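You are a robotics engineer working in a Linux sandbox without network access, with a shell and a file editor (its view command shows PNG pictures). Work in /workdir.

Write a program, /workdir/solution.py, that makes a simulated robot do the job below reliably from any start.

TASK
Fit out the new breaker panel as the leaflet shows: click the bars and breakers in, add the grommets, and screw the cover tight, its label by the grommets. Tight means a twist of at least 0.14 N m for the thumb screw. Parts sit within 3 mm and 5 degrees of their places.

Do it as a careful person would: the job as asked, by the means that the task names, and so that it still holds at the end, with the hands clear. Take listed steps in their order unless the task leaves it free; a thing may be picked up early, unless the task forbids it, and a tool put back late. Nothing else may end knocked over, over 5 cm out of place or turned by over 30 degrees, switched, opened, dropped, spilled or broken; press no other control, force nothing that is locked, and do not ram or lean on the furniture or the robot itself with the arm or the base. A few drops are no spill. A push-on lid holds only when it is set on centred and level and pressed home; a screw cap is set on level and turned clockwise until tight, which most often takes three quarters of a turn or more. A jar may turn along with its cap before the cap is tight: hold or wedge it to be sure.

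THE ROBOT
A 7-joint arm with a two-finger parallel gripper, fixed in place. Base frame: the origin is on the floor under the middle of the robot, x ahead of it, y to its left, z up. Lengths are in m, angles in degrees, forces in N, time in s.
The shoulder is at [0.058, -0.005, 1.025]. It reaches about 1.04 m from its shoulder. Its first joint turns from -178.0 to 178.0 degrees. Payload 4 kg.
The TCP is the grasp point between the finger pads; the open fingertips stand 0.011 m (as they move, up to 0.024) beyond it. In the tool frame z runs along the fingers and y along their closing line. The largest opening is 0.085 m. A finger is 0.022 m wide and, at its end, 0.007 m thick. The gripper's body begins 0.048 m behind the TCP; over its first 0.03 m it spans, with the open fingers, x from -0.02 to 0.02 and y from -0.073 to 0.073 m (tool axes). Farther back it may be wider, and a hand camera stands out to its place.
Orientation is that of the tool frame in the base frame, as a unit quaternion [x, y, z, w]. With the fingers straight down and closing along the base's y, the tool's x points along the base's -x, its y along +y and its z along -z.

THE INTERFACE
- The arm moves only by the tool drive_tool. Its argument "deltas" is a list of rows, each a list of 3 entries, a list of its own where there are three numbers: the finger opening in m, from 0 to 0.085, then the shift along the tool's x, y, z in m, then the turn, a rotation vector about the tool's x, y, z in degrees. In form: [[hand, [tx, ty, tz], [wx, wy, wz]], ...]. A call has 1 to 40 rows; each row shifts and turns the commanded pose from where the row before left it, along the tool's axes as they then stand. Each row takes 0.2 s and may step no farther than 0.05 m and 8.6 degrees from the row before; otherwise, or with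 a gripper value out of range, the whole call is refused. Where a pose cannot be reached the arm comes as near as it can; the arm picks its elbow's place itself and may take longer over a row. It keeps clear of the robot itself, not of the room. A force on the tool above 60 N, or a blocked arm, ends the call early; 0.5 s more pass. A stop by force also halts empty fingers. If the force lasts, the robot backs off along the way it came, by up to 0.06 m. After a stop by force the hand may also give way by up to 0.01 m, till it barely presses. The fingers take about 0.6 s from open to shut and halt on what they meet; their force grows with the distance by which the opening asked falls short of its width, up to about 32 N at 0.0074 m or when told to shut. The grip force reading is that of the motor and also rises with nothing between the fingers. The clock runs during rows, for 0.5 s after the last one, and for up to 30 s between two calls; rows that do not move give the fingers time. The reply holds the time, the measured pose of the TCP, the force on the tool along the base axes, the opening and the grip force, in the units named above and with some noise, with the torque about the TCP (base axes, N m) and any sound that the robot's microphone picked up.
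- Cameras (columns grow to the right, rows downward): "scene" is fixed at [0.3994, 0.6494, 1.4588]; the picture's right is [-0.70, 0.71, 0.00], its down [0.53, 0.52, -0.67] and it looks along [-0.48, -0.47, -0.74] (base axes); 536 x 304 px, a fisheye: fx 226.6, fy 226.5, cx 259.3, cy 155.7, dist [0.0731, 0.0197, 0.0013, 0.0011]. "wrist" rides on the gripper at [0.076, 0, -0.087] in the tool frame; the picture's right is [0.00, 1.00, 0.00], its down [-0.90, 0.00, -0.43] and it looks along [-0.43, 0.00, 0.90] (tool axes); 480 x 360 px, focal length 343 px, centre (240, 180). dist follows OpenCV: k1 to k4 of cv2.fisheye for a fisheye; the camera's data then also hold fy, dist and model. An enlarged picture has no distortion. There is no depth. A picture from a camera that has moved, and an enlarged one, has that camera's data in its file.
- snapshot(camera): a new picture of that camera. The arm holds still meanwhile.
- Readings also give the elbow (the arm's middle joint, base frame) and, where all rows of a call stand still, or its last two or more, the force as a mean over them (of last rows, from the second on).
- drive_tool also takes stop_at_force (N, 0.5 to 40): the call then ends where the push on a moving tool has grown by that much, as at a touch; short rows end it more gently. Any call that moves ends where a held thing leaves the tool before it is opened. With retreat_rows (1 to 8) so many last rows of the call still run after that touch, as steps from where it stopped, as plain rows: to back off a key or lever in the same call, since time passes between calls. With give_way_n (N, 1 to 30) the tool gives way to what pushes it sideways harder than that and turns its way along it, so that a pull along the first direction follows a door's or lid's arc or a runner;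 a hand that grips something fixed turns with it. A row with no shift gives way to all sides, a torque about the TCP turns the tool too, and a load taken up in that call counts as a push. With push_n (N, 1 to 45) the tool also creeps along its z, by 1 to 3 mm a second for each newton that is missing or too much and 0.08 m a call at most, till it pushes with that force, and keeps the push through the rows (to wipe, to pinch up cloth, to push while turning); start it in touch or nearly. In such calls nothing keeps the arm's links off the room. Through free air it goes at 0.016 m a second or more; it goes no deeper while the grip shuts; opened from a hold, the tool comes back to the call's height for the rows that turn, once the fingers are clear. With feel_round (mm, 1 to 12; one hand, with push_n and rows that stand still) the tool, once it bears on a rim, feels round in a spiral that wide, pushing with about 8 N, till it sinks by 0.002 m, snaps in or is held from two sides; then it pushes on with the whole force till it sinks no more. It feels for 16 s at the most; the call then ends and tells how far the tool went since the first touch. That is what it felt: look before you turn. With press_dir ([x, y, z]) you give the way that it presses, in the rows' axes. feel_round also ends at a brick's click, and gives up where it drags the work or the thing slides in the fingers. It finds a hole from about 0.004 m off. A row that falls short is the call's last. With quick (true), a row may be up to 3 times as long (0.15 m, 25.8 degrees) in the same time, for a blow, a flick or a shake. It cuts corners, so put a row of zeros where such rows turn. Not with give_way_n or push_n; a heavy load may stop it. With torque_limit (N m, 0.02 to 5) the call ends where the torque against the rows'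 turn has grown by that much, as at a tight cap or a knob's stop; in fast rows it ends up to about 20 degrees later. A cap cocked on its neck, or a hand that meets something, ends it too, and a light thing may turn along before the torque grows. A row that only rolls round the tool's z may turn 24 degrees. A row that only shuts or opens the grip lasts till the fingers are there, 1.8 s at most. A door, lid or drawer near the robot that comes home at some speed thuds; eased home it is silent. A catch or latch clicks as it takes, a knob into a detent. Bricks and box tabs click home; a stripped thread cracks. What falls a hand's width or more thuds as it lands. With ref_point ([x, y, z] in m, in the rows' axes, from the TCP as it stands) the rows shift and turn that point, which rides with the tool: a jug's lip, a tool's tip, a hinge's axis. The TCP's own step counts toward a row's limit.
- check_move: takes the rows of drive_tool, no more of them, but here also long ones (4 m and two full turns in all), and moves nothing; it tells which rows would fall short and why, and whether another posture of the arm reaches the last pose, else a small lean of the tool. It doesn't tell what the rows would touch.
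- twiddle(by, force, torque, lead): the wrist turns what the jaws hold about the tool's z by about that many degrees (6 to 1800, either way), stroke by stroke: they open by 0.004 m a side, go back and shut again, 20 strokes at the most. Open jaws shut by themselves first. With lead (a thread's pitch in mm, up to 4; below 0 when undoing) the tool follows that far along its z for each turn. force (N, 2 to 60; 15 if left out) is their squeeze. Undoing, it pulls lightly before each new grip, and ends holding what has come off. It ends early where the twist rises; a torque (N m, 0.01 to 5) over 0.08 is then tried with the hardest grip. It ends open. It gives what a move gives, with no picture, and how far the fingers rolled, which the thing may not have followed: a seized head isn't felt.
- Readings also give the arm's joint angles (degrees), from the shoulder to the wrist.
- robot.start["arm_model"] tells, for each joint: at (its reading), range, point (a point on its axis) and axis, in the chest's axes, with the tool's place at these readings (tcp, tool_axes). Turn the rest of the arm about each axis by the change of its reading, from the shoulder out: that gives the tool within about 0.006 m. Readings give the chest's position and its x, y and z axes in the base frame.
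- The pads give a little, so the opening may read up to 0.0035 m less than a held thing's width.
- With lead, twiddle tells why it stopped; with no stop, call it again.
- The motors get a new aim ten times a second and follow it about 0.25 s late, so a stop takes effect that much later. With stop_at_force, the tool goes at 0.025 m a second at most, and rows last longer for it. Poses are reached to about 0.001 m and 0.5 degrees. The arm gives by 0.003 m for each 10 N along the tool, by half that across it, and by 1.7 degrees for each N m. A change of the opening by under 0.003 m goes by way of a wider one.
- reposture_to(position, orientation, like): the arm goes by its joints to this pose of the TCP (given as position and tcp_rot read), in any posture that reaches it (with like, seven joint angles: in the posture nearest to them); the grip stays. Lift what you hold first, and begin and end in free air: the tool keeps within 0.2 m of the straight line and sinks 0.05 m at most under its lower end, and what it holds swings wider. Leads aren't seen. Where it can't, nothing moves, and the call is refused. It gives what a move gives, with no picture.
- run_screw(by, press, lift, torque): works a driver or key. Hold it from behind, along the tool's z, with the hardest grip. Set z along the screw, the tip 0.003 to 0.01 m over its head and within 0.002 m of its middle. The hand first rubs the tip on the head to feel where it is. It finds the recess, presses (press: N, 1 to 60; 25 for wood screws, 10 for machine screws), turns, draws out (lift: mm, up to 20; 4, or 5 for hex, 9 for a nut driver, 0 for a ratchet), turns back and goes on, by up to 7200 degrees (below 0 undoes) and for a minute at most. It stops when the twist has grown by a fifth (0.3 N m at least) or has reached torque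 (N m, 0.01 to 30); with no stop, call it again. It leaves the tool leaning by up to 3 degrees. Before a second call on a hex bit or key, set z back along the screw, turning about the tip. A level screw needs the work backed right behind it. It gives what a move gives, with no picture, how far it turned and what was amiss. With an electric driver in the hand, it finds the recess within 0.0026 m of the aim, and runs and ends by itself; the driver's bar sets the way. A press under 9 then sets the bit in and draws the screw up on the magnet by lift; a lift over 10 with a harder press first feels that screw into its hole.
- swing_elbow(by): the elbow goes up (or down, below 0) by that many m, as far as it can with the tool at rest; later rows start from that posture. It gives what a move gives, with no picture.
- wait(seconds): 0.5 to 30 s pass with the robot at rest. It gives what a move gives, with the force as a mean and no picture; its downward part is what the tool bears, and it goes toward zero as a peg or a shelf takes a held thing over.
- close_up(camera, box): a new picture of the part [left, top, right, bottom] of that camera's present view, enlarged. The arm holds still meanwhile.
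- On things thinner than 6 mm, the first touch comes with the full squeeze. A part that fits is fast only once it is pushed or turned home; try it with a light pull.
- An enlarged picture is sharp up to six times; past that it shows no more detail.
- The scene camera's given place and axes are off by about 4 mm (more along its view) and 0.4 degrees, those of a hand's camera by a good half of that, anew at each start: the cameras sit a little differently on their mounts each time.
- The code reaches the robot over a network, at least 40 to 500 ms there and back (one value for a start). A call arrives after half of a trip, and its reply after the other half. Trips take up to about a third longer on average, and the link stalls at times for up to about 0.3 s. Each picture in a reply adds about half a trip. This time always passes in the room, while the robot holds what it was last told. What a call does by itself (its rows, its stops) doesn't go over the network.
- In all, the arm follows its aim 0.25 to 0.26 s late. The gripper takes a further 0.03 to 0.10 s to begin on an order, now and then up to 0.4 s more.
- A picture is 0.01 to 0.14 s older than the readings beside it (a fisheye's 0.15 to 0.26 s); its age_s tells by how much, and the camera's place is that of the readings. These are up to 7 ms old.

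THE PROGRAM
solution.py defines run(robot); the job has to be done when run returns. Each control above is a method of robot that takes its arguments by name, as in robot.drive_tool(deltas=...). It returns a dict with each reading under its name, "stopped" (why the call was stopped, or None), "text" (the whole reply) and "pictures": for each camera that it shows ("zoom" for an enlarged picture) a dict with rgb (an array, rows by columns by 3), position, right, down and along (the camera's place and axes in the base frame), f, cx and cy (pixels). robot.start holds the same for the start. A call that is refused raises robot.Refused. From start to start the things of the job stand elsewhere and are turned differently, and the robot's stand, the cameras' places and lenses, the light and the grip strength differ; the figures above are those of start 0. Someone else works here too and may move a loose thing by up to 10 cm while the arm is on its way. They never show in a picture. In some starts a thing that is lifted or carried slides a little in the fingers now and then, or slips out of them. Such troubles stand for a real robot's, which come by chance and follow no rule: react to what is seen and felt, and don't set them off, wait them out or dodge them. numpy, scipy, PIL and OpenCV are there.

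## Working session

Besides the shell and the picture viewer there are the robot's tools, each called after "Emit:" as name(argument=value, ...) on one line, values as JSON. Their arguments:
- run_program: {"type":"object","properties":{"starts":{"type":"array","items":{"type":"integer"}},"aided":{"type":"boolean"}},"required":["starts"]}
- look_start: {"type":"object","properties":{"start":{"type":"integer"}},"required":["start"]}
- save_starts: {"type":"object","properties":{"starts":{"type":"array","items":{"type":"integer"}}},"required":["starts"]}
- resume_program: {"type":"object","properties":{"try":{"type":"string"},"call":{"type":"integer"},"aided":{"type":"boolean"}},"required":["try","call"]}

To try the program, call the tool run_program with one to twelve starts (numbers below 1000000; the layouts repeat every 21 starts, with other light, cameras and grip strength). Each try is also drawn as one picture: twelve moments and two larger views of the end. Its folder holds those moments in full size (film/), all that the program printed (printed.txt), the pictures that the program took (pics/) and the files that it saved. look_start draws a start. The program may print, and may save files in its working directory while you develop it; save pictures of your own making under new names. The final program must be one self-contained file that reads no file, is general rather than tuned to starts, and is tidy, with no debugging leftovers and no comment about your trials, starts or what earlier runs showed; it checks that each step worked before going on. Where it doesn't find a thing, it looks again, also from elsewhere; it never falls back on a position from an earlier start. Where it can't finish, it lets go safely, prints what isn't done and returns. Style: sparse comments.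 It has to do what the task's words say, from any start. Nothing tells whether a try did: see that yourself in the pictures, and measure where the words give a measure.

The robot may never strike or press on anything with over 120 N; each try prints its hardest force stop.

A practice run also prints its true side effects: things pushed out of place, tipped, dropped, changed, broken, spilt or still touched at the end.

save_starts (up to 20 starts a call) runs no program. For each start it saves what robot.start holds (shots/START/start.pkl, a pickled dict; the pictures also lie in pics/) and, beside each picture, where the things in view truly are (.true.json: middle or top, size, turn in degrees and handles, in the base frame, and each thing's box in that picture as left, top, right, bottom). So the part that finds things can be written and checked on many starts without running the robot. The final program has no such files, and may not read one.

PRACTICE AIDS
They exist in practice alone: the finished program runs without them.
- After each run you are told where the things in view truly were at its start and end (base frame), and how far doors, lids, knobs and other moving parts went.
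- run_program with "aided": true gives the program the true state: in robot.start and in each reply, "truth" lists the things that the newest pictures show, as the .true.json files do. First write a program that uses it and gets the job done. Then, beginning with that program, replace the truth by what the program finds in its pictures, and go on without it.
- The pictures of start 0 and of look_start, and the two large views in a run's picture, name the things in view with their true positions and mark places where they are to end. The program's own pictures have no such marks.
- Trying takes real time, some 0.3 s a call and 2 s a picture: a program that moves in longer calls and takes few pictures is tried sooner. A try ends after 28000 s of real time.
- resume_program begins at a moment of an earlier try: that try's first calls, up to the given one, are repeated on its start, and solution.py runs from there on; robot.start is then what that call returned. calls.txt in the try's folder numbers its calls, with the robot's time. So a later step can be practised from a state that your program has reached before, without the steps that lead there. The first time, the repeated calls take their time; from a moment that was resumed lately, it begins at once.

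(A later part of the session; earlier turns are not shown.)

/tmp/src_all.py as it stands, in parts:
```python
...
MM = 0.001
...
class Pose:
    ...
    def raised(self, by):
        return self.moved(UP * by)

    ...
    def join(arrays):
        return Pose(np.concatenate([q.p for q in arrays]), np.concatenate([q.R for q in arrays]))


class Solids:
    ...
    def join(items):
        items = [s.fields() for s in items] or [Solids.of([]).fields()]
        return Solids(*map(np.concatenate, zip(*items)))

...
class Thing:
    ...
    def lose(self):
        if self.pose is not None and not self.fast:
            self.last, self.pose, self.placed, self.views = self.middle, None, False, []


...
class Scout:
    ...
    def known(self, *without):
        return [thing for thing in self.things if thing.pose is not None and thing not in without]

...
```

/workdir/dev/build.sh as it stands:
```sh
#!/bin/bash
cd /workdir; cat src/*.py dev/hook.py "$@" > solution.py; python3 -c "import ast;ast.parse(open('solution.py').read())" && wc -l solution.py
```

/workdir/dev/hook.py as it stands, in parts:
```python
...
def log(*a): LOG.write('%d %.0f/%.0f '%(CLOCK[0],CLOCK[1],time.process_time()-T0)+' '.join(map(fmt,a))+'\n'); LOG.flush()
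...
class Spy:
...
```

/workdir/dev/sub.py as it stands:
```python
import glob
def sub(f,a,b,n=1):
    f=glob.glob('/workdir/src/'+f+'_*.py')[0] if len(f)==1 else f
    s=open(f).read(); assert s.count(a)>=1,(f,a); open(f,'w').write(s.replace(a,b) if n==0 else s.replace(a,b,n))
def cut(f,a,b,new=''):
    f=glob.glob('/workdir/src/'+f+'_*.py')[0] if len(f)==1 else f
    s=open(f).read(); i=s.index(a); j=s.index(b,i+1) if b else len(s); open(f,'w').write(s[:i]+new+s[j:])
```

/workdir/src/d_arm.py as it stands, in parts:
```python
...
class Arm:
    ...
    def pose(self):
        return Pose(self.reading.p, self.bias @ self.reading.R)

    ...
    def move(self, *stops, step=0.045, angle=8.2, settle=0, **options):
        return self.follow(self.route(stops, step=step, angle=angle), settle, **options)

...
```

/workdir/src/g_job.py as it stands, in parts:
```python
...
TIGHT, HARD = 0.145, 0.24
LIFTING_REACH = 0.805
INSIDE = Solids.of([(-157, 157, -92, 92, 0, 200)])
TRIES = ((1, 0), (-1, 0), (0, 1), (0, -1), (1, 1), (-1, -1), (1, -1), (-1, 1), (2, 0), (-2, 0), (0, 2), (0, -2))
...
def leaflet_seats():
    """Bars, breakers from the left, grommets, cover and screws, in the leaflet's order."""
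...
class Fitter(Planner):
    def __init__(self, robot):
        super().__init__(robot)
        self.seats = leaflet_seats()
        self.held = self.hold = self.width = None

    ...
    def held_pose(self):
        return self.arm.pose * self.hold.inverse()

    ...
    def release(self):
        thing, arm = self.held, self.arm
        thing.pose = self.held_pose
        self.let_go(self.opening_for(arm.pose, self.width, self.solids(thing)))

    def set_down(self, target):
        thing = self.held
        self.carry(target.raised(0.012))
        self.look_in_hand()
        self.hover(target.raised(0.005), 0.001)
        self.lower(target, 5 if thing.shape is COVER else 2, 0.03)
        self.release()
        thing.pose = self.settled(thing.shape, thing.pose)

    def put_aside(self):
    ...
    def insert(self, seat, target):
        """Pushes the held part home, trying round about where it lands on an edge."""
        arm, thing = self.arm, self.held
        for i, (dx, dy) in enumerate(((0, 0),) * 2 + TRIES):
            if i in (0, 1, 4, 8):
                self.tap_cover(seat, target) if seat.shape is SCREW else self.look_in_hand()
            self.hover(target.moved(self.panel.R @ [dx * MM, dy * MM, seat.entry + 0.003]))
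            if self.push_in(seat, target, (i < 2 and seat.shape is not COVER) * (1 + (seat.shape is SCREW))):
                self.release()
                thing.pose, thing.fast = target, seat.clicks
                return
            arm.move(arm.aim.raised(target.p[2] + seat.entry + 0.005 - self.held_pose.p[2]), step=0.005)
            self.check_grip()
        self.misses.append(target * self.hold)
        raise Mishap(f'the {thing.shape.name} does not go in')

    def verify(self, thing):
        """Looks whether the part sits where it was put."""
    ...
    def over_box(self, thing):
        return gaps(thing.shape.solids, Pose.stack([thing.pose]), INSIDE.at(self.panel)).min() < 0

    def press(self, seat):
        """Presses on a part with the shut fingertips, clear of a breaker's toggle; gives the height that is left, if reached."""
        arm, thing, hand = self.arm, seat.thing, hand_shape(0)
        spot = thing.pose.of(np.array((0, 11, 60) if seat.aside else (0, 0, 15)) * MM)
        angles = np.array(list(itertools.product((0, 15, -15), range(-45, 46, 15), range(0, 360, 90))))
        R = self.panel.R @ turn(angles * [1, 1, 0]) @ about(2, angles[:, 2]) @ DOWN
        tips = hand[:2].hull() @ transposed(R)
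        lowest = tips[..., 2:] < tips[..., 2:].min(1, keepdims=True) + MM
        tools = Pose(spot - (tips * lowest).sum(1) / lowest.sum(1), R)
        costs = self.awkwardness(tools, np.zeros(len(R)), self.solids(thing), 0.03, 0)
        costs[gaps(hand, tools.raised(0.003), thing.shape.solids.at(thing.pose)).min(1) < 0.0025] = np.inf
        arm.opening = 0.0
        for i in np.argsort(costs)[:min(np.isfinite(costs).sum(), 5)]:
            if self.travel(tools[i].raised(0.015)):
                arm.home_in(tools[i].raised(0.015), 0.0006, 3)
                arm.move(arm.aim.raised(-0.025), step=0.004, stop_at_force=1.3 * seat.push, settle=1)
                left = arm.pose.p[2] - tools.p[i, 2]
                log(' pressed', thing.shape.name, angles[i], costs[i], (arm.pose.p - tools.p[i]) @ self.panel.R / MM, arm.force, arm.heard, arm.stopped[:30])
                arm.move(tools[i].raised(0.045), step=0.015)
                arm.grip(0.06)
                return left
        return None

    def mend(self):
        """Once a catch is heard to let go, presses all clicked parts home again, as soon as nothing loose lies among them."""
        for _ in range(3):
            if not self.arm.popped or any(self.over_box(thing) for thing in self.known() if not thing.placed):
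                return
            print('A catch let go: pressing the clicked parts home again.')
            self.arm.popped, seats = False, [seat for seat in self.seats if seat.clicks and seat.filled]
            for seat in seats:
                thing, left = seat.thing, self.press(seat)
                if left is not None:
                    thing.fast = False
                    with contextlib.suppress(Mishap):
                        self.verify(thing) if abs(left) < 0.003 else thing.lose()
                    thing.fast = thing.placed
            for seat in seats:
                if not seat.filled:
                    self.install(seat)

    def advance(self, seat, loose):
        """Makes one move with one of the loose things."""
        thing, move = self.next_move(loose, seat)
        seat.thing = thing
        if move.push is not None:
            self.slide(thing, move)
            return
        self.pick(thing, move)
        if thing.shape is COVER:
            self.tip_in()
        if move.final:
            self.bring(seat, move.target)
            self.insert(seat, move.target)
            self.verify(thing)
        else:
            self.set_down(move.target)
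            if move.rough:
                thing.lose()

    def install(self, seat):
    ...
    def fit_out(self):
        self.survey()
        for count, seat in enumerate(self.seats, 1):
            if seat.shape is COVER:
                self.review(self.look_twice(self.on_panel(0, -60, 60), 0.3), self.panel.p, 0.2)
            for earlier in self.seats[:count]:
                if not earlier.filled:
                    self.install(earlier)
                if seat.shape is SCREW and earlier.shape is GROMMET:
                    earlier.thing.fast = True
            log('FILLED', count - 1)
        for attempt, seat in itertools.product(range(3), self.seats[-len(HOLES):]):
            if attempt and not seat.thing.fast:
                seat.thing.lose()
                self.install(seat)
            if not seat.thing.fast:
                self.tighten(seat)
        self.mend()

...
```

```bash
cd /workdir && r=$(ls -d runs/*_start248 | tail -1); echo $r; grep -v "^    hunt\|review\|fixture" $r/log.txt | cut -c1-400
```

```text
runs/041_start248
430 1051/0  pressed neutral bar [15.0 0.0 0.0] 0.0681 [-0.212 0.280 -0.102] [-0.200 -0.300 0.200]  stopped in row 8: the force on
433 1054/0  verify 0.828 0.597 0.415 [-0.048 0.441 0.691] [0.836 -0.403 -0.149]
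436 1062/0  pressed ground bar [0.0 0.0 270.0] -4.44e-16 [-0.428 0.066 0.811] [-1.5 0.9 1.6]  stopped in row 8: the force on
439 1065/1  verify 0.893 0.654 0.657 [0.098 -0.376 0.139] [0.786 0.225 0.092]
442 1071/1  pressed main breaker [0.0 0.0 270.0] -4.44e-16 [-0.4 -0.1 -1.7] [-4.6 -1.5 11.4]  
445 1074/1  verify 0.826 0.615 0.334 [0.008 -0.100 -0.575] [0.088 -0.109 -0.197]
449 1080/1  pressed double breaker [0.0 0.0 270.0] -4.44e-16 [0.8 0.1 -1.7] [-2.3 -1.0 10.7]  
452 1083/1  verify 0.874 0.641 0.387 [-0.010 0.060 -0.466] [-0.134 -0.081 0.096]
454 1090/1  pressed red breaker [15.0 -30.0 180.0] 0.335 [0.1 0.5 -2.6] [-4.9 -1.6 11.3]  
457 1092/1  verify 0.91 0.559 0.526 [0.086 0.084 -0.437] [-0.109 -0.051 -0.078]
462 1100/1  pressed blue breaker [15.0 -30.0 180.0] 0.335 [0.6 0.0 -2.6] [-3.7 -1.6 10.1]  
465 1103/1  verify 0.863 0.548 0.454 [0.614 -0.109 0.370] [-0.004 -0.224 0.028]
470 1110/1    HEARD drive_tool snap
470 1110/1  pressed yellow breaker [15.0 -30.0 180.0] 0.335 [0.4 0.1 -2.7] [-3.9 -1.2 10.3] snap 
473 1113/2  verify 0.814 0.494 0.547 [-0.186 0.043 -0.117] [0.120 0.353 -0.217]
476 1118/2  pressed red breaker [15.0 -30.0 180.0] 0.335 [-0.0 0.3 -2.7] [-4.4 -1.4 10.0]  
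479 1121/2  verify 0.818 0.49 0.478 [-0.618 -0.030 0.498] [0.032 -0.016 0.076]
481 1125/2  pressed red breaker [15.0 -30.0 180.0] 0.335 [0.2 0.5 -2.7] [-5.5 -1.3 11.3]  
484 1128/2  verify 0.92 0.575 0.537 [-0.057 0.224 -0.501] [-0.176 -0.116 -0.200]
487 1133/2  pressed blue breaker [15.0 -30.0 180.0] 0.335 [0.8 1.2 -2.8] [-3.2 -1.9 9.8]  
490 1136/2  verify 0.892 0.564 0.531 [0.235 0.119 -0.310] [-0.122 0.045 0.114]
495 1143/2    HEARD drive_tool snap
495 1143/2  pressed yellow breaker [15.0 -30.0 180.0] 0.335 [-0.1 -0.6 -2.9] [-3.0 -0.5 9.1] snap 
498 1146/2  verify 0.856 0.635 0.562 [0.372 0.132 -0.296] [-0.227 -0.156 0.306]
501 1156/3  pressed blue breaker [15.0 -15.0 0.0] 0.136 [0.8 0.6 -2.8] [-4.0 -1.1 8.6]  
504 1158/3  verify 0.917 0.419 0.603 [-0.407 0.032 -0.742] [-0.264 0.111 0.011]
506 1161/3 TRUE [([0.746, 0.251, 0.78], 0), ([0.654, 0.159, 0.78], 0), ([0.633, 0.272, 0.789], 0), ([0.66, 0.246, 0.789], 0), ([0.68, 0.225, 0.789], 0), ([0.693, 0.212, 0.789], 0), ([0.76, 0.145, 0.789], 0), ([0.72, 0.185, 0.789], 0), ([0.734, 0.172, 0.789], 0), ([0.774, 0.131, 0.789], 0), ([0.707, 0.199, 0.789], 0), ([0.747, 0.158, 0.789], 0)]
```

```bash
cd /workdir/dev && python3 - <<'E'
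from sub import *
sub('g', """                arm.move(arm.aim.raised(-0.025), step=0.004, stop_at_force=1.3 * seat.push, settle=1)
                left = arm.pose.p[2] - tools.p[i, 2]
                log(' pressed', thing.shape.name, angles[i], costs[i], (arm""", """                arm.move(arm.aim.raised(-0.026), step=0.004, stop_at_force=seat.push, settle=1)
                left = arm.pose.p[2] - tools.p[i, 2] + FINGER_GIVE * arm.force[2]
                log(' pressed', thing.shape.name, angles[i], left / MM, (arm""")
sub('g', "LIFTING_REACH = 0.805\n", "LIFTING_REACH, FINGER_GIVE = 0.805, 0.2 * MM\n")
cut('g', "    def mend(self):", "    def advance(self, seat, loose):", '''    def press_home(self):
        """Presses on all clicked parts, and fits those anew that have left their places."""
        self.arm.popped, seats = False, [seat for seat in self.seats if seat.clicks and seat.filled]
        for seat in seats:
            thing, left = seat.thing, self.press(seat)
            if left is not None:
                thing.fast = False
                with contextlib.suppress(Mishap):
                    self.verify(thing) if abs(left) < 0.003 else thing.lose()
                thing.fast = thing.placed
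        for seat in seats:
            if not seat.filled:
                self.install(seat)

    def mend(self):
        """Answers the sound of a catch letting go, as soon as nothing loose lies in the box."""
        for _ in range(3):
            if self.arm.popped and not any(self.over_box(thing) for thing in self.known() if not thing.placed):
                print('A catch let go: pressing the clicked parts home again.')
                self.press_home()

''')
sub('g', """            log('FILLED', count - 1)
""", """            log('FILLED', count - 1)
            if seat.clicks and not self.seats[count].clicks:
                self.press_home()
""")
sub('g', "        self.seats = leaflet_seats()\n", "        self.seats, self.rail_offsets = leaflet_seats(), [0.0]\n")
sub('g', '''        """Pushes the held part home, trying round about where it lands on an edge."""
        arm, thing = self.arm, self.held
''', '''        """Pushes the held part home, trying round about where it lands on an edge. Each breaker refines the next one's aim."""
        arm, thing, offsets = self.arm, self.held, self.rail_offsets if seat.aside else [0.0]
''')
sub('g', "[dx * MM, dy * MM, seat.entry + 0.003]", "[dx * MM, dy * MM + np.median(offsets), seat.entry + 0.003]")
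sub('g', """                self.release()
                thing.pose, thing.fast = target, seat.clicks
""", """                offsets.append((self.held_pose.p - target.p) @ self.panel.R[:, 1])
                self.release()
                thing.pose, thing.fast = target, seat.clicks
""")
E
cd /workdir; sed -n '/def press(self/,/def advance/p' src/g_job.py | tail -32; cat > dev/x8.py <<'E'
_get=Spy.__getattr__
def get(s,name):
    f=_get(s,name)
    def call(**k):
        r=f(**k)
        if r.get('heard'): log('   HEARD',name,r['heard'],'|',' '.join(x.name for x in traceback.extract_stack()[-7:-1]),np.array(r['wrist_force']))
        return r
    return call
Spy.__getattr__=get
_print=print
def print(*a): log('SAID',*a); _print(*a)
real_run=run
def run(robot):
    try: real_run(Spy(robot))
    except Exception: log(traceback.format_exc()); print(traceback.format_exc())
E
dev/build.sh dev/x8.py
```

```text
            if self.travel(tools[i].raised(0.015)):
                arm.home_in(tools[i].raised(0.015), 0.0006, 3)
                arm.move(arm.aim.raised(-0.026), step=0.004, stop_at_force=seat.push, settle=1)
                left = arm.pose.p[2] - tools.p[i, 2] + FINGER_GIVE * arm.force[2]
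                log(' pressed', thing.shape.name, angles[i], left / MM, (arm.pose.p - tools.p[i]) @ self.panel.R / MM, arm.force, arm.heard, arm.stopped[:30])
                arm.move(tools[i].raised(0.045), step=0.015)
                arm.grip(0.06)
                return left
        return None

    def press_home(self):
        """Presses on all clicked parts, and fits those anew that have left their places."""
        self.arm.popped, seats = False, [seat for seat in self.seats if seat.clicks and seat.filled]
        for seat in seats:
            thing, left = seat.thing, self.press(seat)
            if left is not None:
                thing.fast = False
                with contextlib.suppress(Mishap):
                    self.verify(thing) if abs(left) < 0.003 else thing.lose()
                thing.fast = thing.placed
        for seat in seats:
            if not seat.filled:
                self.install(seat)

    def mend(self):
        """Answers the sound of a catch letting go, as soon as nothing loose lies in the box."""
        for _ in range(3):
            if self.arm.popped and not any(self.over_box(thing) for thing in self.known() if not thing.placed):
                print('A catch let go: pressing the clicked parts home again.')
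                self.press_home()

    def advance(self, seat, loose):
2365 solution.py
```

Emit:
run_program(starts=[248,249,250,273,274,229,233,234,221,217,220,202])

```text
start 248: the program ran to its end; ended at 2264 s after 1074 calls; force stops 0; side effects: none; picture: runs/042_start248/film.png
truly, at the start (base frame, m): cable grommet middle [0.604, 0.101, 0.752], turned -43.0 degrees; cable grommet middle [0.672, 0.057, 0.752], turned -37.0 degrees; cable grommet middle [0.805, 0.039, 0.752], turned -155.0 degrees; panel cover middle [0.88, -0.06, 0.77], turned 45.0 degrees; neutral bar middle [0.418, 0.175, 0.748], turned 171.0 degrees; ground bar middle [0.529, 0.18, 0.748], turned 125.0 degrees; main breaker middle [0.351, 0.274, 0.775], turned -13.0 degrees; double breaker middle [0.288, 0.367, 0.775], turned -158.0 degrees; breaker middle [0.606, 0.439, 0.775], turned 134.0 degrees; breaker middle [0.505, 0.336, 0.775], turned -44.0 degrees; breaker middle [0.361, 0.458, 0.775], turned -93.0 degrees; breaker middle [0.402, 0.389, 0.775], turned -53.0 degrees; breaker middle [0.426, 0.593, 0.775], turned -14.0 degrees; breaker middle [0.623, 0.525, 0.775], turned -58.0 degrees; breaker middle [0.619, 0.383, 0.775], turned -50.0 degrees; breaker middle [0.496, 0.415, 0.775], turned 144.0 degrees
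truly, at the end (base frame, m): cable grommet middle [0.634, 0.139, 0.794], turned -45.0 degrees; cable grommet middle [0.691, 0.082, 0.794], turned 135.0 degrees; panel cover middle [0.7, 0.205, 0.818], turned -45.0 degrees; main breaker middle [0.633, 0.272, 0.789], turned -45.0 degrees; double breaker middle [0.66, 0.246, 0.789], turned -45.0 degrees; breaker middle [0.68, 0.225, 0.789], turned -45.0 degrees; breaker middle [0.693, 0.212, 0.789], turned -45.0 degrees; breaker middle [0.76, 0.145, 0.789], turned -45.0 degrees; breaker middle [0.72, 0.185, 0.789], turned -45.0 degrees; breaker middle [0.734, 0.172, 0.789], turned -45.0 degrees; breaker middle [0.774, 0.131, 0.789], turned -45.0 degrees; breaker middle [0.707, 0.199, 0.789], turned -45.0 degrees; breaker middle [0.747, 0.158, 0.789], turned -45.0 degrees; thumb screw middle [0.538, 0.251, 0.81], turned -72.0 degrees; thumb screw middle [0.746, 0.043, 0.81], turned -15.0 degrees; thumb screw middle [0.654, 0.367, 0.81], turned -32.0 degrees
Trying again: the yellow breaker slipped out of the fingers.
Trying again: the red breaker slipped out of the fingers.
The panel is fitted out and its cover is tight.

start 249: the program ran to its end; ended at 1612 s after 906 calls; force stops 0; side effects: none; picture: runs/042_start249/film.png
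truly, at the start (base frame, m): cable grommet middle [0.633, -0.042, 0.752], turned 132.0 degrees; cable grommet middle [0.592, 0.045, 0.752], turned 7.0 degrees; cable grommet middle [0.671, -0.067, 0.752], turned -165.0 degrees; panel cover middle [0.845, -0.095, 0.77], turned 45.0 degrees; neutral bar middle [0.422, 0.125, 0.748], turned -51.0 degrees; ground bar middle [0.486, 0.148, 0.748], turned -39.0 degrees; main breaker middle [0.278, 0.254, 0.775], turned -166.0 degrees; double breaker middle [0.234, 0.378, 0.775], turned 127.0 degrees; breaker middle [0.508, 0.33, 0.775], turned -41.0 degrees; breaker middle [0.497, 0.254, 0.775], turned 147.0 degrees; breaker middle [0.344, 0.421, 0.775], turned -19.0 degrees; breaker middle [0.347, 0.208, 0.775], turned 144.0 degrees; breaker middle [0.48, 0.586, 0.775], turned 169.0 degrees; breaker middle [0.505, 0.506, 0.775], turned -73.0 degrees; breaker middle [0.595, 0.385, 0.775], turned 98.0 degrees; breaker middle [0.409, 0.288, 0.775], turned -44.0 degrees
truly, at the end (base frame, m): cable grommet middle [0.599, 0.104, 0.794], turned 135.0 degrees; cable grommet middle [0.542, 0.161, 0.794], turned -45.0 degrees; cable grommet middle [0.655, 0.048, 0.794], turned 135.0 degrees; panel cover middle [0.664, 0.171, 0.818], turned -45.0 degrees; main breaker middle [0.597, 0.237, 0.789], turned -45.0 degrees; double breaker middle [0.624, 0.21, 0.789], turned -45.0 degrees; breaker middle [0.644, 0.19, 0.789], turned -45.0 degrees; breaker middle [0.658, 0.177, 0.789], turned -45.0 degrees; breaker middle [0.725, 0.11, 0.789], turned -45.0 degrees; breaker middle [0.685, 0.15, 0.789], turned -46.0 degrees; breaker middle [0.698, 0.136, 0.789], turned -46.0 degrees; breaker middle [0.739, 0.096, 0.789], turned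 -45.0 degrees; breaker middle [0.671, 0.163, 0.789], turned -45.0 degrees; breaker middle [0.712, 0.123, 0.789], turned -45.0 degrees; thumb screw middle [0.503, 0.216, 0.81], turned -115.0 degrees; thumb screw middle [0.619, 0.332, 0.81], turned 172.0 degrees
A catch let go: pressing the clicked parts home again.
A catch let go: pressing the clicked parts home again.
The panel is fitted out and its cover is tight.

start 250: the program ran to its end; ended at 1705 s after 913 calls; force stops 0; side effects: none; picture: runs/042_start250/film.png
truly, at the start (base frame, m): cable grommet middle [0.666, -0.017, 0.752], turned 49.0 degrees; cable grommet middle [0.7, -0.079, 0.752], turned 28.0 degrees; cable grommet middle [0.85, -0.081, 0.752], turned 148.0 degrees; panel cover middle [0.946, -0.227, 0.77], turned -143.0 degrees; neutral bar middle [0.558, -0.069, 0.748], turned -44.0 degrees; ground bar middle [0.537, 0.064, 0.748], turned -47.0 degrees; main breaker middle [0.386, 0.207, 0.775], turned -46.0 degrees; double breaker middle [0.342, 0.294, 0.775], turned 177.0 degrees; breaker middle [0.578, 0.336, 0.775], turned -42.0 degrees; breaker middle [0.521, 0.172, 0.775], turned 53.0 degrees; breaker middle [0.486, 0.464, 0.775], turned -34.0 degrees; breaker middle [0.486, 0.327, 0.775], turned -57.0 degrees; breaker middle [0.468, 0.378, 0.775], turned -50.0 degrees; breaker middle [0.668, 0.485, 0.775], turned -117.0 degrees; breaker middle [0.685, 0.318, 0.775], turned -100.0 degrees; breaker middle [0.436, 0.185, 0.775], turned -46.0 degrees
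truly, at the end (base frame, m): cable grommet middle [0.613, 0.09, 0.794], turned 135.0 degrees; cable grommet middle [0.67, 0.033, 0.794], turned -45.0 degrees; cable grommet middle [0.727, -0.023, 0.794], turned 135.0 degrees; panel cover middle [0.735, 0.099, 0.818], turned -45.0 degrees; main breaker middle [0.668, 0.166, 0.789], turned -45.0 degrees; double breaker middle [0.695, 0.14, 0.789], turned -45.0 degrees; breaker middle [0.715, 0.119, 0.789], turned -45.0 degrees; breaker middle [0.729, 0.106, 0.789], turned -45.0 degrees; breaker middle [0.796, 0.039, 0.789], turned -45.0 degrees; breaker middle [0.756, 0.079, 0.789], turned -45.0 degrees; breaker middle [0.769, 0.066, 0.789], turned -45.0 degrees; breaker middle [0.809, 0.025, 0.789], turned -45.0 degrees; breaker middle [0.742, 0.093, 0.789], turned -45.0 degrees; breaker middle [0.782, 0.052, 0.789], turned -45.0 degrees; thumb screw middle [0.573, 0.145, 0.81], turned -36.0 degrees; thumb screw middle [0.689, 0.261, 0.81], turned -60.0 degrees
The panel is fitted out and its cover is tight.

start 273: the program ran to its end; ended at 2002 s after 949 calls; force stops 0; side effects: none; picture: runs/042_start273/film.png
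truly, at the start (base frame, m): cable grommet middle [0.657, -0.045, 0.752], turned 147.0 degrees; cable grommet middle [0.73, -0.139, 0.752], turned 180.0 degrees; cable grommet middle [0.806, -0.178, 0.752], turned -140.0 degrees; panel cover middle [0.982, -0.23, 0.77], turned -118.0 degrees; neutral bar middle [0.528, -0.009, 0.748], turned 95.0 degrees; ground bar middle [0.563, 0.06, 0.748], turned -45.0 degrees; main breaker middle [0.421, 0.118, 0.775], turned -71.0 degrees; double breaker middle [0.326, 0.278, 0.775], turned -108.0 degrees; breaker middle [0.628, 0.377, 0.775], turned -51.0 degrees; breaker middle [0.549, 0.161, 0.775], turned 39.0 degrees; breaker middle [0.448, 0.326, 0.775], turned -156.0 degrees; breaker middle [0.414, 0.228, 0.775], turned 152.0 degrees; breaker middle [0.574, 0.485, 0.775], turned -97.0 degrees; breaker middle [0.593, 0.405, 0.775], turned 134.0 degrees; breaker middle [0.693, 0.263, 0.775], turned -173.0 degrees; breaker middle [0.566, 0.253, 0.775], turned 17.0 degrees
truly, at the end (base frame, m): cable grommet middle [0.648, 0.054, 0.794], turned 135.0 degrees; cable grommet middle [0.705, -0.002, 0.794], turned 135.0 degrees; cable grommet middle [0.762, -0.058, 0.794], turned 135.0 degrees; panel cover middle [0.77, 0.064, 0.818], turned -45.0 degrees; main breaker middle [0.704, 0.131, 0.789], turned -45.0 degrees; double breaker middle [0.73, 0.104, 0.789], turned -45.0 degrees; breaker middle [0.751, 0.084, 0.789], turned -45.0 degrees; breaker middle [0.764, 0.071, 0.789], turned -45.0 degrees; breaker middle [0.831, 0.004, 0.789], turned -45.0 degrees; breaker middle [0.791, 0.044, 0.789], turned -45.0 degrees; breaker middle [0.804, 0.03, 0.789], turned -45.0 degrees; breaker middle [0.845, -0.01, 0.789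], turned -45.0 degrees; breaker middle [0.777, 0.057, 0.789], turned -45.0 degrees; breaker middle [0.818, 0.017, 0.789], turned -45.0 degrees; thumb screw middle [0.609, 0.11, 0.81], turned 40.0 degrees; thumb screw middle [0.725, 0.226, 0.81], turned -90.0 degrees
The panel is fitted out and its cover is tight.

start 274: the program ran to its end; ended at 1802 s after 975 calls; force stops 0; side effects: none; picture: runs/042_start274/film.png
truly, at the start (base frame, m): cable grommet middle [0.404, -0.424, 0.752], turned 68.0 degrees; cable grommet middle [0.428, -0.525, 0.752], turned -112.0 degrees; cable grommet middle [0.424, -0.575, 0.752], turned -76.0 degrees; panel cover middle [0.508, -0.831, 0.764], turned -123.0 degrees; neutral bar middle [0.329, -0.377, 0.748], turned -87.0 degrees; ground bar middle [0.389, -0.299, 0.748], turned -102.0 degrees; main breaker middle [0.353, -0.183, 0.775], turned -92.0 degrees; double breaker middle [0.338, -0.006, 0.775], turned 171.0 degrees; breaker middle [0.71, -0.24, 0.775], turned 119.0 degrees; breaker middle [0.475, -0.225, 0.775], turned -88.0 degrees; breaker middle [0.529, -0.053, 0.775], turned -129.0 degrees; breaker middle [0.703, -0.104, 0.775], turned -45.0 degrees; breaker middle [0.555, -0.12, 0.775], turned -99.0 degrees; breaker middle [0.603, -0.179, 0.775], turned -73.0 degrees; breaker middle [0.473, -0.179, 0.775], turned -83.0 degrees; thumb screw middle [0.335, -0.476, 0.757], turned -90.0 degrees
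truly, at the end (base frame, m): cable grommet middle [0.448, -0.37, 0.794], turned 90.0 degrees; cable grommet middle [0.447, -0.531, 0.794], turned -90.0 degrees; cable grommet middle [0.447, -0.45, 0.794], turned -90.0 degrees; panel cover middle [0.541, -0.451, 0.818], turned -90.0 degrees; main breaker middle [0.54, -0.355, 0.789], turned -90.0 degrees; double breaker middle [0.54, -0.393, 0.789], turned -90.0 degrees; breaker middle [0.54, -0.422, 0.789], turned -90.0 degrees; breaker middle [0.54, -0.441, 0.789], turned -90.0 degrees; breaker middle [0.54, -0.536, 0.789], turned -90.0 degrees; breaker middle [0.54, -0.498, 0.789], turned -90.0 degrees; breaker middle [0.54, -0.479, 0.789], turned -90.0 degrees; breaker middle [0.54, -0.555, 0.789], turned -90.0 degrees; breaker middle [0.54, -0.46, 0.789], turned -90.0 degrees; breaker middle [0.54, -0.517, 0.789], turned -90.0 degrees; thumb screw middle [0.458, -0.303, 0.81], turned -106.0 degrees; thumb screw middle [0.622, -0.303, 0.81], turned -92.0 degrees
The panel is fitted out and its cover is tight.

start 229: the program ran to its end; ended at 1875 s after 1003 calls; force stops 0; side effects: none; picture: runs/042_start229/film.png
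truly, at the start (base frame, m): cable grommet middle [0.666, -0.017, 0.752], turned 49.0 degrees; cable grommet middle [0.7, -0.079, 0.752], turned 28.0 degrees; panel cover middle [0.946, -0.227, 0.77], turned -143.0 degrees; neutral bar middle [0.558, -0.069, 0.748], turned -44.0 degrees; ground bar middle [0.537, 0.064, 0.748], turned -47.0 degrees; main breaker middle [0.386, 0.207, 0.775], turned -46.0 degrees; double breaker middle [0.342, 0.294, 0.775], turned 177.0 degrees; breaker middle [0.578, 0.336, 0.775], turned -42.0 degrees; breaker middle [0.521, 0.172, 0.775], turned 53.0 degrees; breaker middle [0.486, 0.464, 0.775], turned -34.0 degrees; breaker middle [0.486, 0.327, 0.775], turned -57.0 degrees; breaker middle [0.468, 0.378, 0.775], turned -50.0 degrees; breaker middle [0.668, 0.485, 0.775], turned -117.0 degrees; breaker middle [0.685, 0.318, 0.775], turned -100.0 degrees; breaker middle [0.436, 0.185, 0.775], turned -46.0 degrees; thumb screw middle [0.824, -0.124, 0.754], turned -6.0 degrees
truly, at the end (base frame, m): cable grommet middle [0.613, 0.09, 0.794], turned 135.0 degrees; cable grommet middle [0.67, 0.033, 0.794], turned -45.0 degrees; cable grommet middle [0.726, -0.023, 0.794], turned 135.0 degrees; panel cover middle [0.735, 0.1, 0.818], turned -45.0 degrees; main breaker middle [0.668, 0.166, 0.789], turned -45.0 degrees; double breaker middle [0.695, 0.14, 0.789], turned -45.0 degrees; breaker middle [0.715, 0.119, 0.789], turned -45.0 degrees; breaker middle [0.729, 0.106, 0.789], turned -45.0 degrees; breaker middle [0.796, 0.039, 0.789], turned -45.0 degrees; breaker middle [0.756, 0.079, 0.789], turned -45.0 degrees; breaker middle [0.769, 0.066, 0.789], turned -45.0 degrees; breaker middle [0.809, 0.025, 0.789], turned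 -45.0 degrees; breaker middle [0.742, 0.093, 0.789], turned -45.0 degrees; breaker middle [0.782, 0.052, 0.789], turned -45.0 degrees; thumb screw middle [0.573, 0.145, 0.81], turned -49.0 degrees; thumb screw middle [0.689, 0.261, 0.81], turned -36.0 degrees
Trying again: the double breaker is not where it was.
Trying again: the double breaker slipped out of the fingers.
Trying again: the double breaker slipped out of the fingers.
Trying again: the yellow breaker slipped out of the fingers.
The panel is fitted out and its cover is tight.

start 233: the program ran to its end; ended at 1891 s after 1107 calls; force stops 0; side effects: none; picture: runs/042_start233/film.png
truly, at the start (base frame, m): cable grommet middle [0.393, -0.396, 0.752], turned 22.0 degrees; cable grommet middle [0.412, -0.477, 0.752], turned -86.0 degrees; cable grommet middle [0.52, -0.553, 0.752], turned -23.0 degrees; panel cover middle [0.469, -0.753, 0.762], turned 96.0 degrees; neutral bar middle [0.31, -0.25, 0.748], turned -86.0 degrees; ground bar middle [0.391, -0.261, 0.748], turned 112.0 degrees; main breaker middle [0.366, -0.102, 0.775], turned -112.0 degrees; double breaker middle [0.372, -0.015, 0.775], turned 124.0 degrees; breaker middle [0.701, -0.105, 0.775], turned -65.0 degrees; breaker middle [0.485, -0.107, 0.775], turned -96.0 degrees; breaker middle [0.431, 0.098, 0.775], turned 44.0 degrees; breaker middle [0.477, -0.013, 0.775], turned -88.0 degrees; breaker middle [0.614, -0.02, 0.775], turned -92.0 degrees; breaker middle [0.706, -0.006, 0.775], turned -18.0 degrees; breaker middle [0.589, -0.128, 0.775], turned 43.0 degrees; breaker middle [0.481, -0.054, 0.775], turned -89.0 degrees
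truly, at the end (base frame, m): panel cover middle [0.54, -0.35, 0.818], turned -90.0 degrees; main breaker middle [0.54, -0.255, 0.789], turned -90.0 degrees; double breaker middle [0.54, -0.293, 0.789], turned -90.0 degrees; breaker middle [0.54, -0.322, 0.789], turned -90.0 degrees; breaker middle [0.54, -0.341, 0.789], turned -90.0 degrees; breaker middle [0.54, -0.436, 0.789], turned -90.0 degrees; breaker middle [0.54, -0.398, 0.789], turned -90.0 degrees; breaker middle [0.54, -0.379, 0.789], turned -90.0 degrees; breaker middle [0.54, -0.455, 0.789], turned -90.0 degrees; breaker middle [0.54, -0.36, 0.789], turned -90.0 degrees; breaker middle [0.54, -0.417, 0.789], turned -90.0 degrees; thumb screw middle [0.458, -0.497, 0.81], turned -65.0 degrees; thumb screw middle [0.622, -0.497, 0.81], turned -143.0 degrees; thumb screw middle [0.622, -0.203, 0.81], turned -156.0 degrees
Trying again: the blue breaker slipped out of the fingers.
Trying again: the red breaker slipped out of the fingers.
Trying again: the cover does not go in.
Trying again: the cover slipped out of the fingers.
Trying again: the cover slipped out of the fingers.
The panel is fitted out and its cover is tight.

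start 234: the program ran to its end; ended at 919 s after 341 calls; force stops 0; side effects: none; picture: runs/042_start234/film.png
truly, at the start (base frame, m): cable grommet middle [0.343, -0.446, 0.752], turned -159.0 degrees; cable grommet middle [0.406, -0.466, 0.752], turned -179.0 degrees; cable grommet middle [0.393, -0.604, 0.752], turned -99.0 degrees; panel cover middle [0.432, -0.836, 0.763], turned 79.0 degrees; neutral bar middle [0.329, -0.331, 0.748], turned 49.0 degrees; ground bar middle [0.427, -0.296, 0.748], turned -98.0 degrees; main breaker middle [0.343, -0.192, 0.775], turned -52.0 degrees; double breaker middle [0.337, -0.065, 0.775], turned 149.0 degrees; breaker middle [0.713, -0.238, 0.775], turned -114.0 degrees; breaker middle [0.513, -0.233, 0.775], turned 149.0 degrees; breaker middle [0.449, -0.014, 0.775], turned -151.0 degrees; breaker middle [0.503, -0.116, 0.775], turned -85.0 degrees; breaker middle [0.563, 0.047, 0.775], turned -60.0 degrees; breaker middle [0.648, -0.057, 0.775], turned 131.0 degrees; breaker middle [0.62, -0.169, 0.775], turned -62.0 degrees; breaker middle [0.441, -0.164, 0.775], turned -92.0 degrees
truly, at the end (base frame, m): cable grommet middle [0.343, -0.446, 0.752], turned -159.0 degrees; cable grommet middle [0.406, -0.466, 0.752], turned -179.0 degrees; cable grommet middle [0.393, -0.604, 0.752], turned -99.0 degrees; panel cover middle [0.432, -0.836, 0.763], turned 79.0 degrees; neutral bar middle [0.33, -0.305, 0.748], turned 55.0 degrees; ground bar middle [0.427, -0.296, 0.748], turned -98.0 degrees; main breaker middle [0.343, -0.192, 0.775], turned -52.0 degrees; double breaker middle [0.337, -0.065, 0.775], turned 149.0 degrees; breaker middle [0.713, -0.238, 0.775], turned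 -114.0 degrees; breaker middle [0.513, -0.233, 0.775], turned 149.0 degrees; breaker middle [0.449, -0.014, 0.775], turned -151.0 degrees; breaker middle [0.503, -0.116, 0.775], turned -85.0 degrees; breaker middle [0.563, 0.047, 0.775], turned -60.0 degrees; breaker middle [0.648, -0.057, 0.775], turned 131.0 degrees; breaker middle [0.62, -0.169, 0.775], turned -62.0 degrees; breaker middle [0.441, -0.164, 0.775], turned -92.0 degrees
Stopped: the neutral bar could not be fitted.
Not done: neutral bar not fitted, ground bar not fitted, main breaker not fitted, double breaker not fitted, red breaker not fitted, blue breaker not fitted, yellow breaker not fitted, red breaker not fitted, red breaker not fitted, blue breaker not fitted, yellow breaker not fitted, blue breaker not fitted, grommet not fitted, grommet not fitted, grommet not fitted, cover not fitted, thumb screw not fitted, thumb screw not fitted, thumb screw not fitted, thumb screw not fitted.

start 221: the program ran to its end; ended at 2956 s after 1220 calls; force stops 0; side effects: none; picture: runs/042_start221/film.png
truly, at the start (base frame, m): cable grommet middle [0.676, 0.037, 0.752], turned -45.0 degrees; cable grommet middle [0.765, -0.083, 0.752], turned -166.0 degrees; panel cover middle [0.993, -0.17, 0.77], turned 68.0 degrees; neutral bar middle [0.533, 0.047, 0.748], turned 116.0 degrees; ground bar middle [0.569, 0.104, 0.748], turned -35.0 degrees; main breaker middle [0.4, 0.231, 0.775], turned 112.0 degrees; double breaker middle [0.308, 0.35, 0.775], turned 35.0 degrees; breaker middle [0.605, 0.393, 0.775], turned -63.0 degrees; breaker middle [0.558, 0.259, 0.775], turned -22.0 degrees; breaker middle [0.427, 0.355, 0.775], turned 142.0 degrees; breaker middle [0.48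, 0.334, 0.775], turned -62.0 degrees; breaker middle [0.472, 0.432, 0.775], turned 80.0 degrees; breaker middle [0.564, 0.46, 0.775], turned -153.0 degrees; breaker middle [0.677, 0.322, 0.775], turned 67.0 degrees; breaker middle [0.505, 0.286, 0.775], turned -51.0 degrees
truly, at the end (base frame, m): cable grommet middle [0.649, 0.125, 0.794], turned -45.0 degrees; cable grommet middle [0.762, 0.012, 0.794], turned -45.0 degrees; cable grommet middle [0.705, 0.068, 0.794], turned 135.0 degrees; panel cover middle [0.77, 0.135, 0.818], turned -45.0 degrees; main breaker middle [0.704, 0.202, 0.789], turned -45.0 degrees; double breaker middle [0.73, 0.175, 0.789], turned -45.0 degrees; breaker middle [0.751, 0.155, 0.789], turned -45.0 degrees; breaker middle [0.764, 0.141, 0.789], turned -45.0 degrees; breaker middle [0.831, 0.074, 0.789], turned -45.0 degrees; breaker middle [0.791, 0.114, 0.789], turned -45.0 degrees; breaker middle [0.804, 0.101, 0.789], turned -45.0 degrees; breaker middle [0.845, 0.06, 0.789], turned -45.0 degrees; breaker middle [0.777, 0.128, 0.789], turned -45.0 degrees; breaker middle [0.818, 0.087, 0.789], turned -45.0 degrees; thumb screw middle [0.725, 0.296, 0.81], turned 44.0 degrees; thumb screw middle [0.609, 0.18, 0.81], turned -41.0 degrees
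Trying again: the red breaker slipped out of the fingers.
Trying again: the red breaker slipped out of the fingers.
Trying again: the red breaker slipped out of the fingers.
Trying again: the blue breaker slipped out of the fingers.
Trying again: the thumb screw was not reached.
Trying again: the thumb screw was not reached.
The panel is fitted out and its cover is tight.

start 217: the program ran to its end; ended at 1688 s after 895 calls; force stops 0; side effects: none; picture: runs/042_start217/film.png
truly, at the start (base frame, m): cable grommet middle [0.381, -0.463, 0.752], turned -130.0 degrees; cable grommet middle [0.402, -0.524, 0.752], turned 72.0 degrees; cable grommet middle [0.404, -0.611, 0.752], turned 33.0 degrees; panel cover middle [0.503, -0.847, 0.752], turned -83.0 degrees; neutral bar middle [0.352, -0.345, 0.748], turned -89.0 degrees; ground bar middle [0.407, -0.359, 0.748], turned -100.0 degrees; main breaker middle [0.332, -0.179, 0.775], turned 167.0 degrees; double breaker middle [0.386, -0.082, 0.775], turned -89.0 degrees; breaker middle [0.704, -0.194, 0.775], turned -92.0 degrees; breaker middle [0.457, -0.231, 0.775], turned -55.0 degrees; breaker middle [0.473, -0.007, 0.775], turned -118.0 degrees; breaker middle [0.57, -0.124, 0.775], turned -10.0 degrees; breaker middle [0.692, -0.004, 0.775], turned 133.0 degrees; breaker middle [0.648, -0.107, 0.775], turned -122.0 degrees; breaker middle [0.647, -0.276, 0.775], turned -148.0 degrees; breaker middle [0.437, -0.134, 0.775], turned -92.0 degrees
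truly, at the end (base frame, m): cable grommet middle [0.447, -0.451, 0.794], turned 90.0 degrees; cable grommet middle [0.447, -0.53, 0.794], turned 90.0 degrees; panel cover middle [0.541, -0.451, 0.818], turned -90.0 degrees; main breaker middle [0.54, -0.355, 0.789], turned -90.0 degrees; double breaker middle [0.54, -0.393, 0.789], turned -90.0 degrees; breaker middle [0.54, -0.422, 0.789], turned -90.0 degrees; breaker middle [0.54, -0.441, 0.789], turned -90.0 degrees; breaker middle [0.54, -0.536, 0.789], turned -90.0 degrees; breaker middle [0.54, -0.479, 0.789], turned -90.0 degrees; breaker middle [0.54, -0.498, 0.789], turned -90.0 degrees; breaker middle [0.54, -0.555, 0.789], turned -90.0 degrees; breaker middle [0.54, -0.46, 0.789], turned -90.0 degrees; breaker middle [0.54, -0.517, 0.789], turned -90.0 degrees; thumb screw middle [0.458, -0.303, 0.81], turned -94.0 degrees; thumb screw middle [0.622, -0.303, 0.81], turned 42.0 degrees; thumb screw middle [0.458, -0.597, 0.81], turned -74.0 degrees
The panel is fitted out and its cover is tight.

start 220: the program ran to its end; ended at 1950 s after 964 calls; force stops 0; side effects: none; picture: runs/042_start220/film.png
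truly, at the start (base frame, m): cable grommet middle [0.338, -0.343, 0.752], turned -170.0 degrees; cable grommet middle [0.378, -0.47, 0.752], turned 59.0 degrees; cable grommet middle [0.376, -0.559, 0.752], turned -66.0 degrees; panel cover middle [0.449, -0.732, 0.77], turned -2.0 degrees; neutral bar middle [0.3, -0.267, 0.748], turned -90.0 degrees; ground bar middle [0.361, -0.245, 0.748], turned -91.0 degrees; main breaker middle [0.329, -0.113, 0.775], turned 139.0 degrees; double breaker middle [0.29, 0.103, 0.775], turned -20.0 degrees; breaker middle [0.527, -0.03, 0.775], turned -93.0 degrees; breaker middle [0.476, -0.129, 0.775], turned -78.0 degrees; breaker middle [0.383, 0.06, 0.775], turned 11.0 degrees; breaker middle [0.283, -0.027, 0.775], turned -97.0 degrees; breaker middle [0.456, 0.038, 0.775], turned 133.0 degrees; breaker middle [0.658, -0.008, 0.775], turned 155.0 degrees; breaker middle [0.618, -0.1, 0.775], turned -52.0 degrees; breaker middle [0.404, -0.03, 0.775], turned 107.0 degrees
truly, at the end (base frame, m): cable grommet middle [0.397, -0.27, 0.794], turned -89.0 degrees; cable grommet middle [0.397, -0.431, 0.794], turned 90.0 degrees; cable grommet middle [0.397, -0.35, 0.794], turned -90.0 degrees; panel cover middle [0.489, -0.35, 0.818], turned -90.0 degrees; main breaker middle [0.49, -0.255, 0.789], turned -90.0 degrees; double breaker middle [0.49, -0.293, 0.789], turned -90.0 degrees; breaker middle [0.49, -0.322, 0.789], turned -90.0 degrees; breaker middle [0.49, -0.341, 0.789], turned -90.0 degrees; breaker middle [0.49, -0.436, 0.789], turned -90.0 degrees; breaker middle [0.49, -0.379, 0.789], turned -90.0 degrees; breaker middle [0.49, -0.398, 0.789], turned -90.0 degrees; breaker middle [0.49, -0.455, 0.789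], turned -90.0 degrees; breaker middle [0.49, -0.36, 0.789], turned -90.0 degrees; breaker middle [0.49, -0.417, 0.789], turned -90.0 degrees; thumb screw middle [0.408, -0.203, 0.81], turned -105.0 degrees; thumb screw middle [0.572, -0.203, 0.81], turned -70.0 degrees
Trying again: the blue breaker slipped out of the fingers.
Trying again: the blue breaker slipped out of the fingers.
A catch let go: pressing the clicked parts home again.
The panel is fitted out and its cover is tight.

start 202: the program ran to its end; ended at 2221 s after 1018 calls; force stops 0; side effects: none; picture: runs/042_start202/film.png
truly, at the start (base frame, m): cable grommet middle [0.605, 0.075, 0.752], turned 92.0 degrees; cable grommet middle [0.685, -0.11, 0.752], turned -155.0 degrees; panel cover middle [0.951, -0.082, 0.77], turned 42.0 degrees; neutral bar middle [0.49, 0.163, 0.748], turned 125.0 degrees; ground bar middle [0.543, 0.193, 0.748], turned -45.0 degrees; main breaker middle [0.366, 0.245, 0.775], turned -115.0 degrees; double breaker middle [0.251, 0.363, 0.775], turned -62.0 degrees; breaker middle [0.622, 0.469, 0.775], turned -23.0 degrees; breaker middle [0.5, 0.322, 0.775], turned -110.0 degrees; breaker middle [0.335, 0.44, 0.775], turned -44.0 degrees; breaker middle [0.405, 0.398, 0.775], turned -43.0 degrees; breaker middle [0.433, 0.579, 0.775], turned -173.0 degrees; breaker middle [0.546, 0.578, 0.775], turned -58.0 degrees; breaker middle [0.543, 0.407, 0.775], turned 174.0 degrees; breaker middle [0.503, 0.477, 0.775], turned -25.0 degrees; thumb screw middle [0.542, 0.052, 0.754], turned 115.0 degrees
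truly, at the end (base frame, m): cable grommet middle [0.578, 0.196, 0.794], turned 135.0 degrees; cable grommet middle [0.692, 0.083, 0.794], turned -45.0 degrees; cable grommet middle [0.635, 0.14, 0.794], turned -45.0 degrees; panel cover middle [0.7, 0.205, 0.818], turned -45.0 degrees; main breaker middle [0.633, 0.272, 0.789], turned -45.0 degrees; double breaker middle [0.66, 0.246, 0.789], turned -45.0 degrees; breaker middle [0.68, 0.225, 0.789], turned -45.0 degrees; breaker middle [0.693, 0.212, 0.789], turned -45.0 degrees; breaker middle [0.76, 0.145, 0.789], turned -45.0 degrees; breaker middle [0.72, 0.185, 0.789], turned -45.0 degrees; breaker middle [0.734, 0.172, 0.789], turned -46.0 degrees; breaker middle [0.774, 0.131, 0.789], turned -45.0 degrees; breaker middle [0.707, 0.199, 0.789], turned -45.0 degrees; breaker middle [0.747, 0.158, 0.789], turned -46.0 degrees; thumb screw middle [0.654, 0.367, 0.81], turned 96.0 degrees; thumb screw middle [0.538, 0.251, 0.81], turned 121.0 degrees
Trying again: the neutral bar slipped out of the fingers.
Trying again: the red breaker slipped out of the fingers.
Trying again: the yellow breaker slipped out of the fingers.
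Trying again: the blue breaker slipped out of the fingers.
The panel is fitted out and its cover is tight.
```

```bash
cd /workdir; for r in runs/042_*; do echo "== $r snaps $(grep -c 'HEARD.*snap' $r/log.txt) pressed $(grep -c ' pressed ' $r/log.txt)"; grep "HEARD" $r/log.txt | grep "pop\|press" | cut -c1-170; done; grep -v "^    hunt\|review\|fixture\|stock" runs/042_start234/log.txt | grep "move\|no way\|slide\|snatch" | cut -c1-210 | head -30;  grep "move\|no way\|slide\|snatch" runs/027_start234/log.txt | cut -c1-210 | head -8
```

```text
== runs/042_start202 snaps 12 pressed 12
== runs/042_start217 snaps 12 pressed 12
== runs/042_start220 snaps 13 pressed 23
337 668/107    HEARD drive_tool pop | advance insert hover home_in move follow [-0.4 -2.5 0.3]
404 766/109    HEARD drive_tool snap | install mend press_home press move follow [-2.9 0.9 11.6]
== runs/042_start221 snaps 12 pressed 12
== runs/042_start229 snaps 12 pressed 12
== runs/042_start233 snaps 12 pressed 12
== runs/042_start234 snaps 0 pressed 0
== runs/042_start248 snaps 12 pressed 12
== runs/042_start249 snaps 14 pressed 25
126 235/47    HEARD drive_tool pop, snap | advance insert push_in lower move follow [2.3 -5.9 7.7]
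146 264/48    HEARD drive_tool snap | install mend press_home press move follow [0.0 0.3 1.5]
236 415/56    HEARD drive_tool pop | advance insert hover home_in move follow [2.4 -3.2 -0.6]
291 498/58    HEARD drive_tool snap | install mend press_home press move follow [-0.100 0.700 0.400]
== runs/042_start250 snaps 12 pressed 12
== runs/042_start273 snaps 12 pressed 12
== runs/042_start274 snaps 12 pressed 12
54 111/56 slide neutral bar 61 0.012 0.004 [0.449 0.449 0.449 0.449 0.452] 0.0911 from [-124.3 -206.0 9.0] [-21.2 21.2 0.0] [-0.176 0.167 -0.970] to [-139.9 -189.9 6.6] -7.93e-15
73 161/86 slide neutral bar 64 0.012 0.004 [0.427 0.427 0.431 0.431 0.443] 0.0911 from [-139.7 -189.7 9.1] [-21.2 21.2 0.0] [-0.082 0.085 -0.993] to [-161.0 -168.1 6.6] -5.69e-15
91 220/114 slide neutral bar 55 0.012 0.004 [0.416 0.420 0.478 0.482 0.535] 0.0911 from [-176.4 -155.5 8.4] [30.0 0.0 0.0] [-0.193 0.171 -0.966] to [-132.0 -168.6 6.6] 8.11e-15
109 275/143 slide neutral bar 63 0.012 0.004 [0.436 0.445 0.476 0.576 0.576] 0.0911 from [-134.4 -165.5 9.3] [21.2 -21.2 0.0] [0.205 -0.174 -0.963] to [-110.1 -189.0 6.6] 1.48e-14
127 327/172 slide neutral bar 75 0.012 0.004 [0.447 0.447 0.457 0.457 0.477] 0.0911 from [-105.0 -191.9 11.6] [21.2 -21.2 0.0] [0.081 -0.063 -0.995] to [-88.4 -209.9 6.6] -3.08e-14
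145 381/194 slide neutral bar 42 0.012 0.004 [0.437 0.437 0.437 0.440 0.440] 0.0911 from [-80.7 -215.4 10.2] [30.0 0.0 0.0] [-0.094 0.096 -0.991] to [-58.4 -210.2 6.6] -4.63e-14
163 431/219 slide neutral bar 50 0.012 0.004 [0.403 0.423 0.513 0.519 0.525] 0.0759 from [-57.5 -210.3 8.1] [-21.2 21.2 0.0] [-0.142 -0.007 -0.990] to [-79.7 -188.9 8.4] 2.2e-14
182 480/245 slide neutral bar 59 0.012 0.004 [0.395 0.395 0.395 0.466 0.466] 0.0911 from [-85.3 -187.1 5.3] [-21.2 21.2 0.0] [0.000 0.000 -1.000] to [-101.9 -169.8 6.6] -2.89e-14
200 530/271 slide neutral bar 67 0.012 0.004 [0.406 0.445 0.500 0.546 0.546] 0.0911 from [-101.1 -170.4 7.5] [-21.2 -21.2 0.0] [-0.102 0.077 -0.992] to [-122.7 -191.3 6.6] 1.56e-14
218 580/298 slide neutral bar 83 0.012 0.009 [0.485 0.486 0.497 0.498 0.536] 0.0911 from [-123.7 -190.6 6.2] [21.2 -21.2 0.0] [-0.104 0.079 -0.991] to [-101.6 -211.8 6.6] -6.59e-15
238 634/322 slide neutral bar 53 0.012 0.004 [0.602 0.630 0.692 0.720 0.748] 0.234 from [-102.5 -212.9 5.3] [-30.0 0.0 0.0] [-0.000 0.000 -1.000] to [-132.3 -212.7 6.6] -4.61e-14
256 682/348 slide neutral bar 62 0.012 0.004 [0.472 0.493 0.498 0.518 0.580] 0.0911 from [-127.8 -214.6 8.6] [-21.2 21.2 0.0] [0.214 -0.156 -0.964] to [-154.0 -190.3 6.6] -1.53e-14
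274 733/375 slide neutral bar 59 0.012 0.004 [0.380 0.380 0.439 0.441 0.500] 0.0397 from [-153.2 -192.2 8.0] [0.0 30.0 0.0] [0.051 -0.106 -0.993] to [-153.9 -160.5 8.6] 3.42e-14
292 786/399 slide neutral bar 61 0.012 0.004 [0.556 0.647 0.679 0.728 0.747] 0.231 from [-155.5 -161.4 6.6] [-21.2 -21.2 0.0] [-0.104 0.079 -0.991] to [-177.2 -183.2 6.6] -1.84e-15
310 836/419 slide neutral bar 48 0.012 0.004 [0.516 0.526 0.669 0.678 0.817] 0.14 from [-184.8 -174.1 9.6] [0.0 -30.0 0.0] [-0.137 0.117 -0.984] to [-175.3 -211.7 6.6] -2.36e-14
329 881/439 slide neutral bar 37 0.012 0.004 [0.573 0.614 0.813 0.813 0.854] 0.231 from [-170.8 -212.7 8.3] [30.0 0.0 0.0] [-0.203 0.125 -0.971] to [-144.0 -209.9 6.6] 2.23e-16
76 154/71 move neutral bar final cost 0.91 w 0.012 hold [-3.0 0.0 29.6] [0.131 -0.000 -0.991] lean 7.5 7.5
98 193/76 move ground bar [-100.0 -175.0 -0.4] cost 5.78 w 0.012 hold [-39.3 0.0 29.5] [0.131 0.000 -0.991] lean 7.5 7.5
112 218/77 move ground bar final cost 0.356 w 0.012 hold [0.0 0.0 28.8] [0.000 0.000 -1.000] lean 0.000115 0.000115
129 244/79 move main breaker final cost 0.496 w 0.044 hold [0.0 0.0 73.4] [0.000 0.000 -1.000] lean 0.000115 0.000115
148 275/82 move double breaker final cost 1.2 w 0.044 hold [-5.1 0.0 73.7] [0.259 0.000 -0.966] lean 15 15
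166 305/84 move red breaker final cost 0.771 w 0.044 hold [6.0 0.0 71.4] [0.000 0.000 -1.000] lean 0.000115 0.000115
187 337/87 move blue breaker final cost 1.01 w 0.044 hold [6.0 0.0 71.4] [0.000 0.000 -1.000] lean 0.000115 0.000115
203 365/89 move yellow breaker final cost 0.432 w 0.044 hold [6.0 0.0 71.4] [0.000 0.000 -1.000] lean 0.000115 0.000115
```

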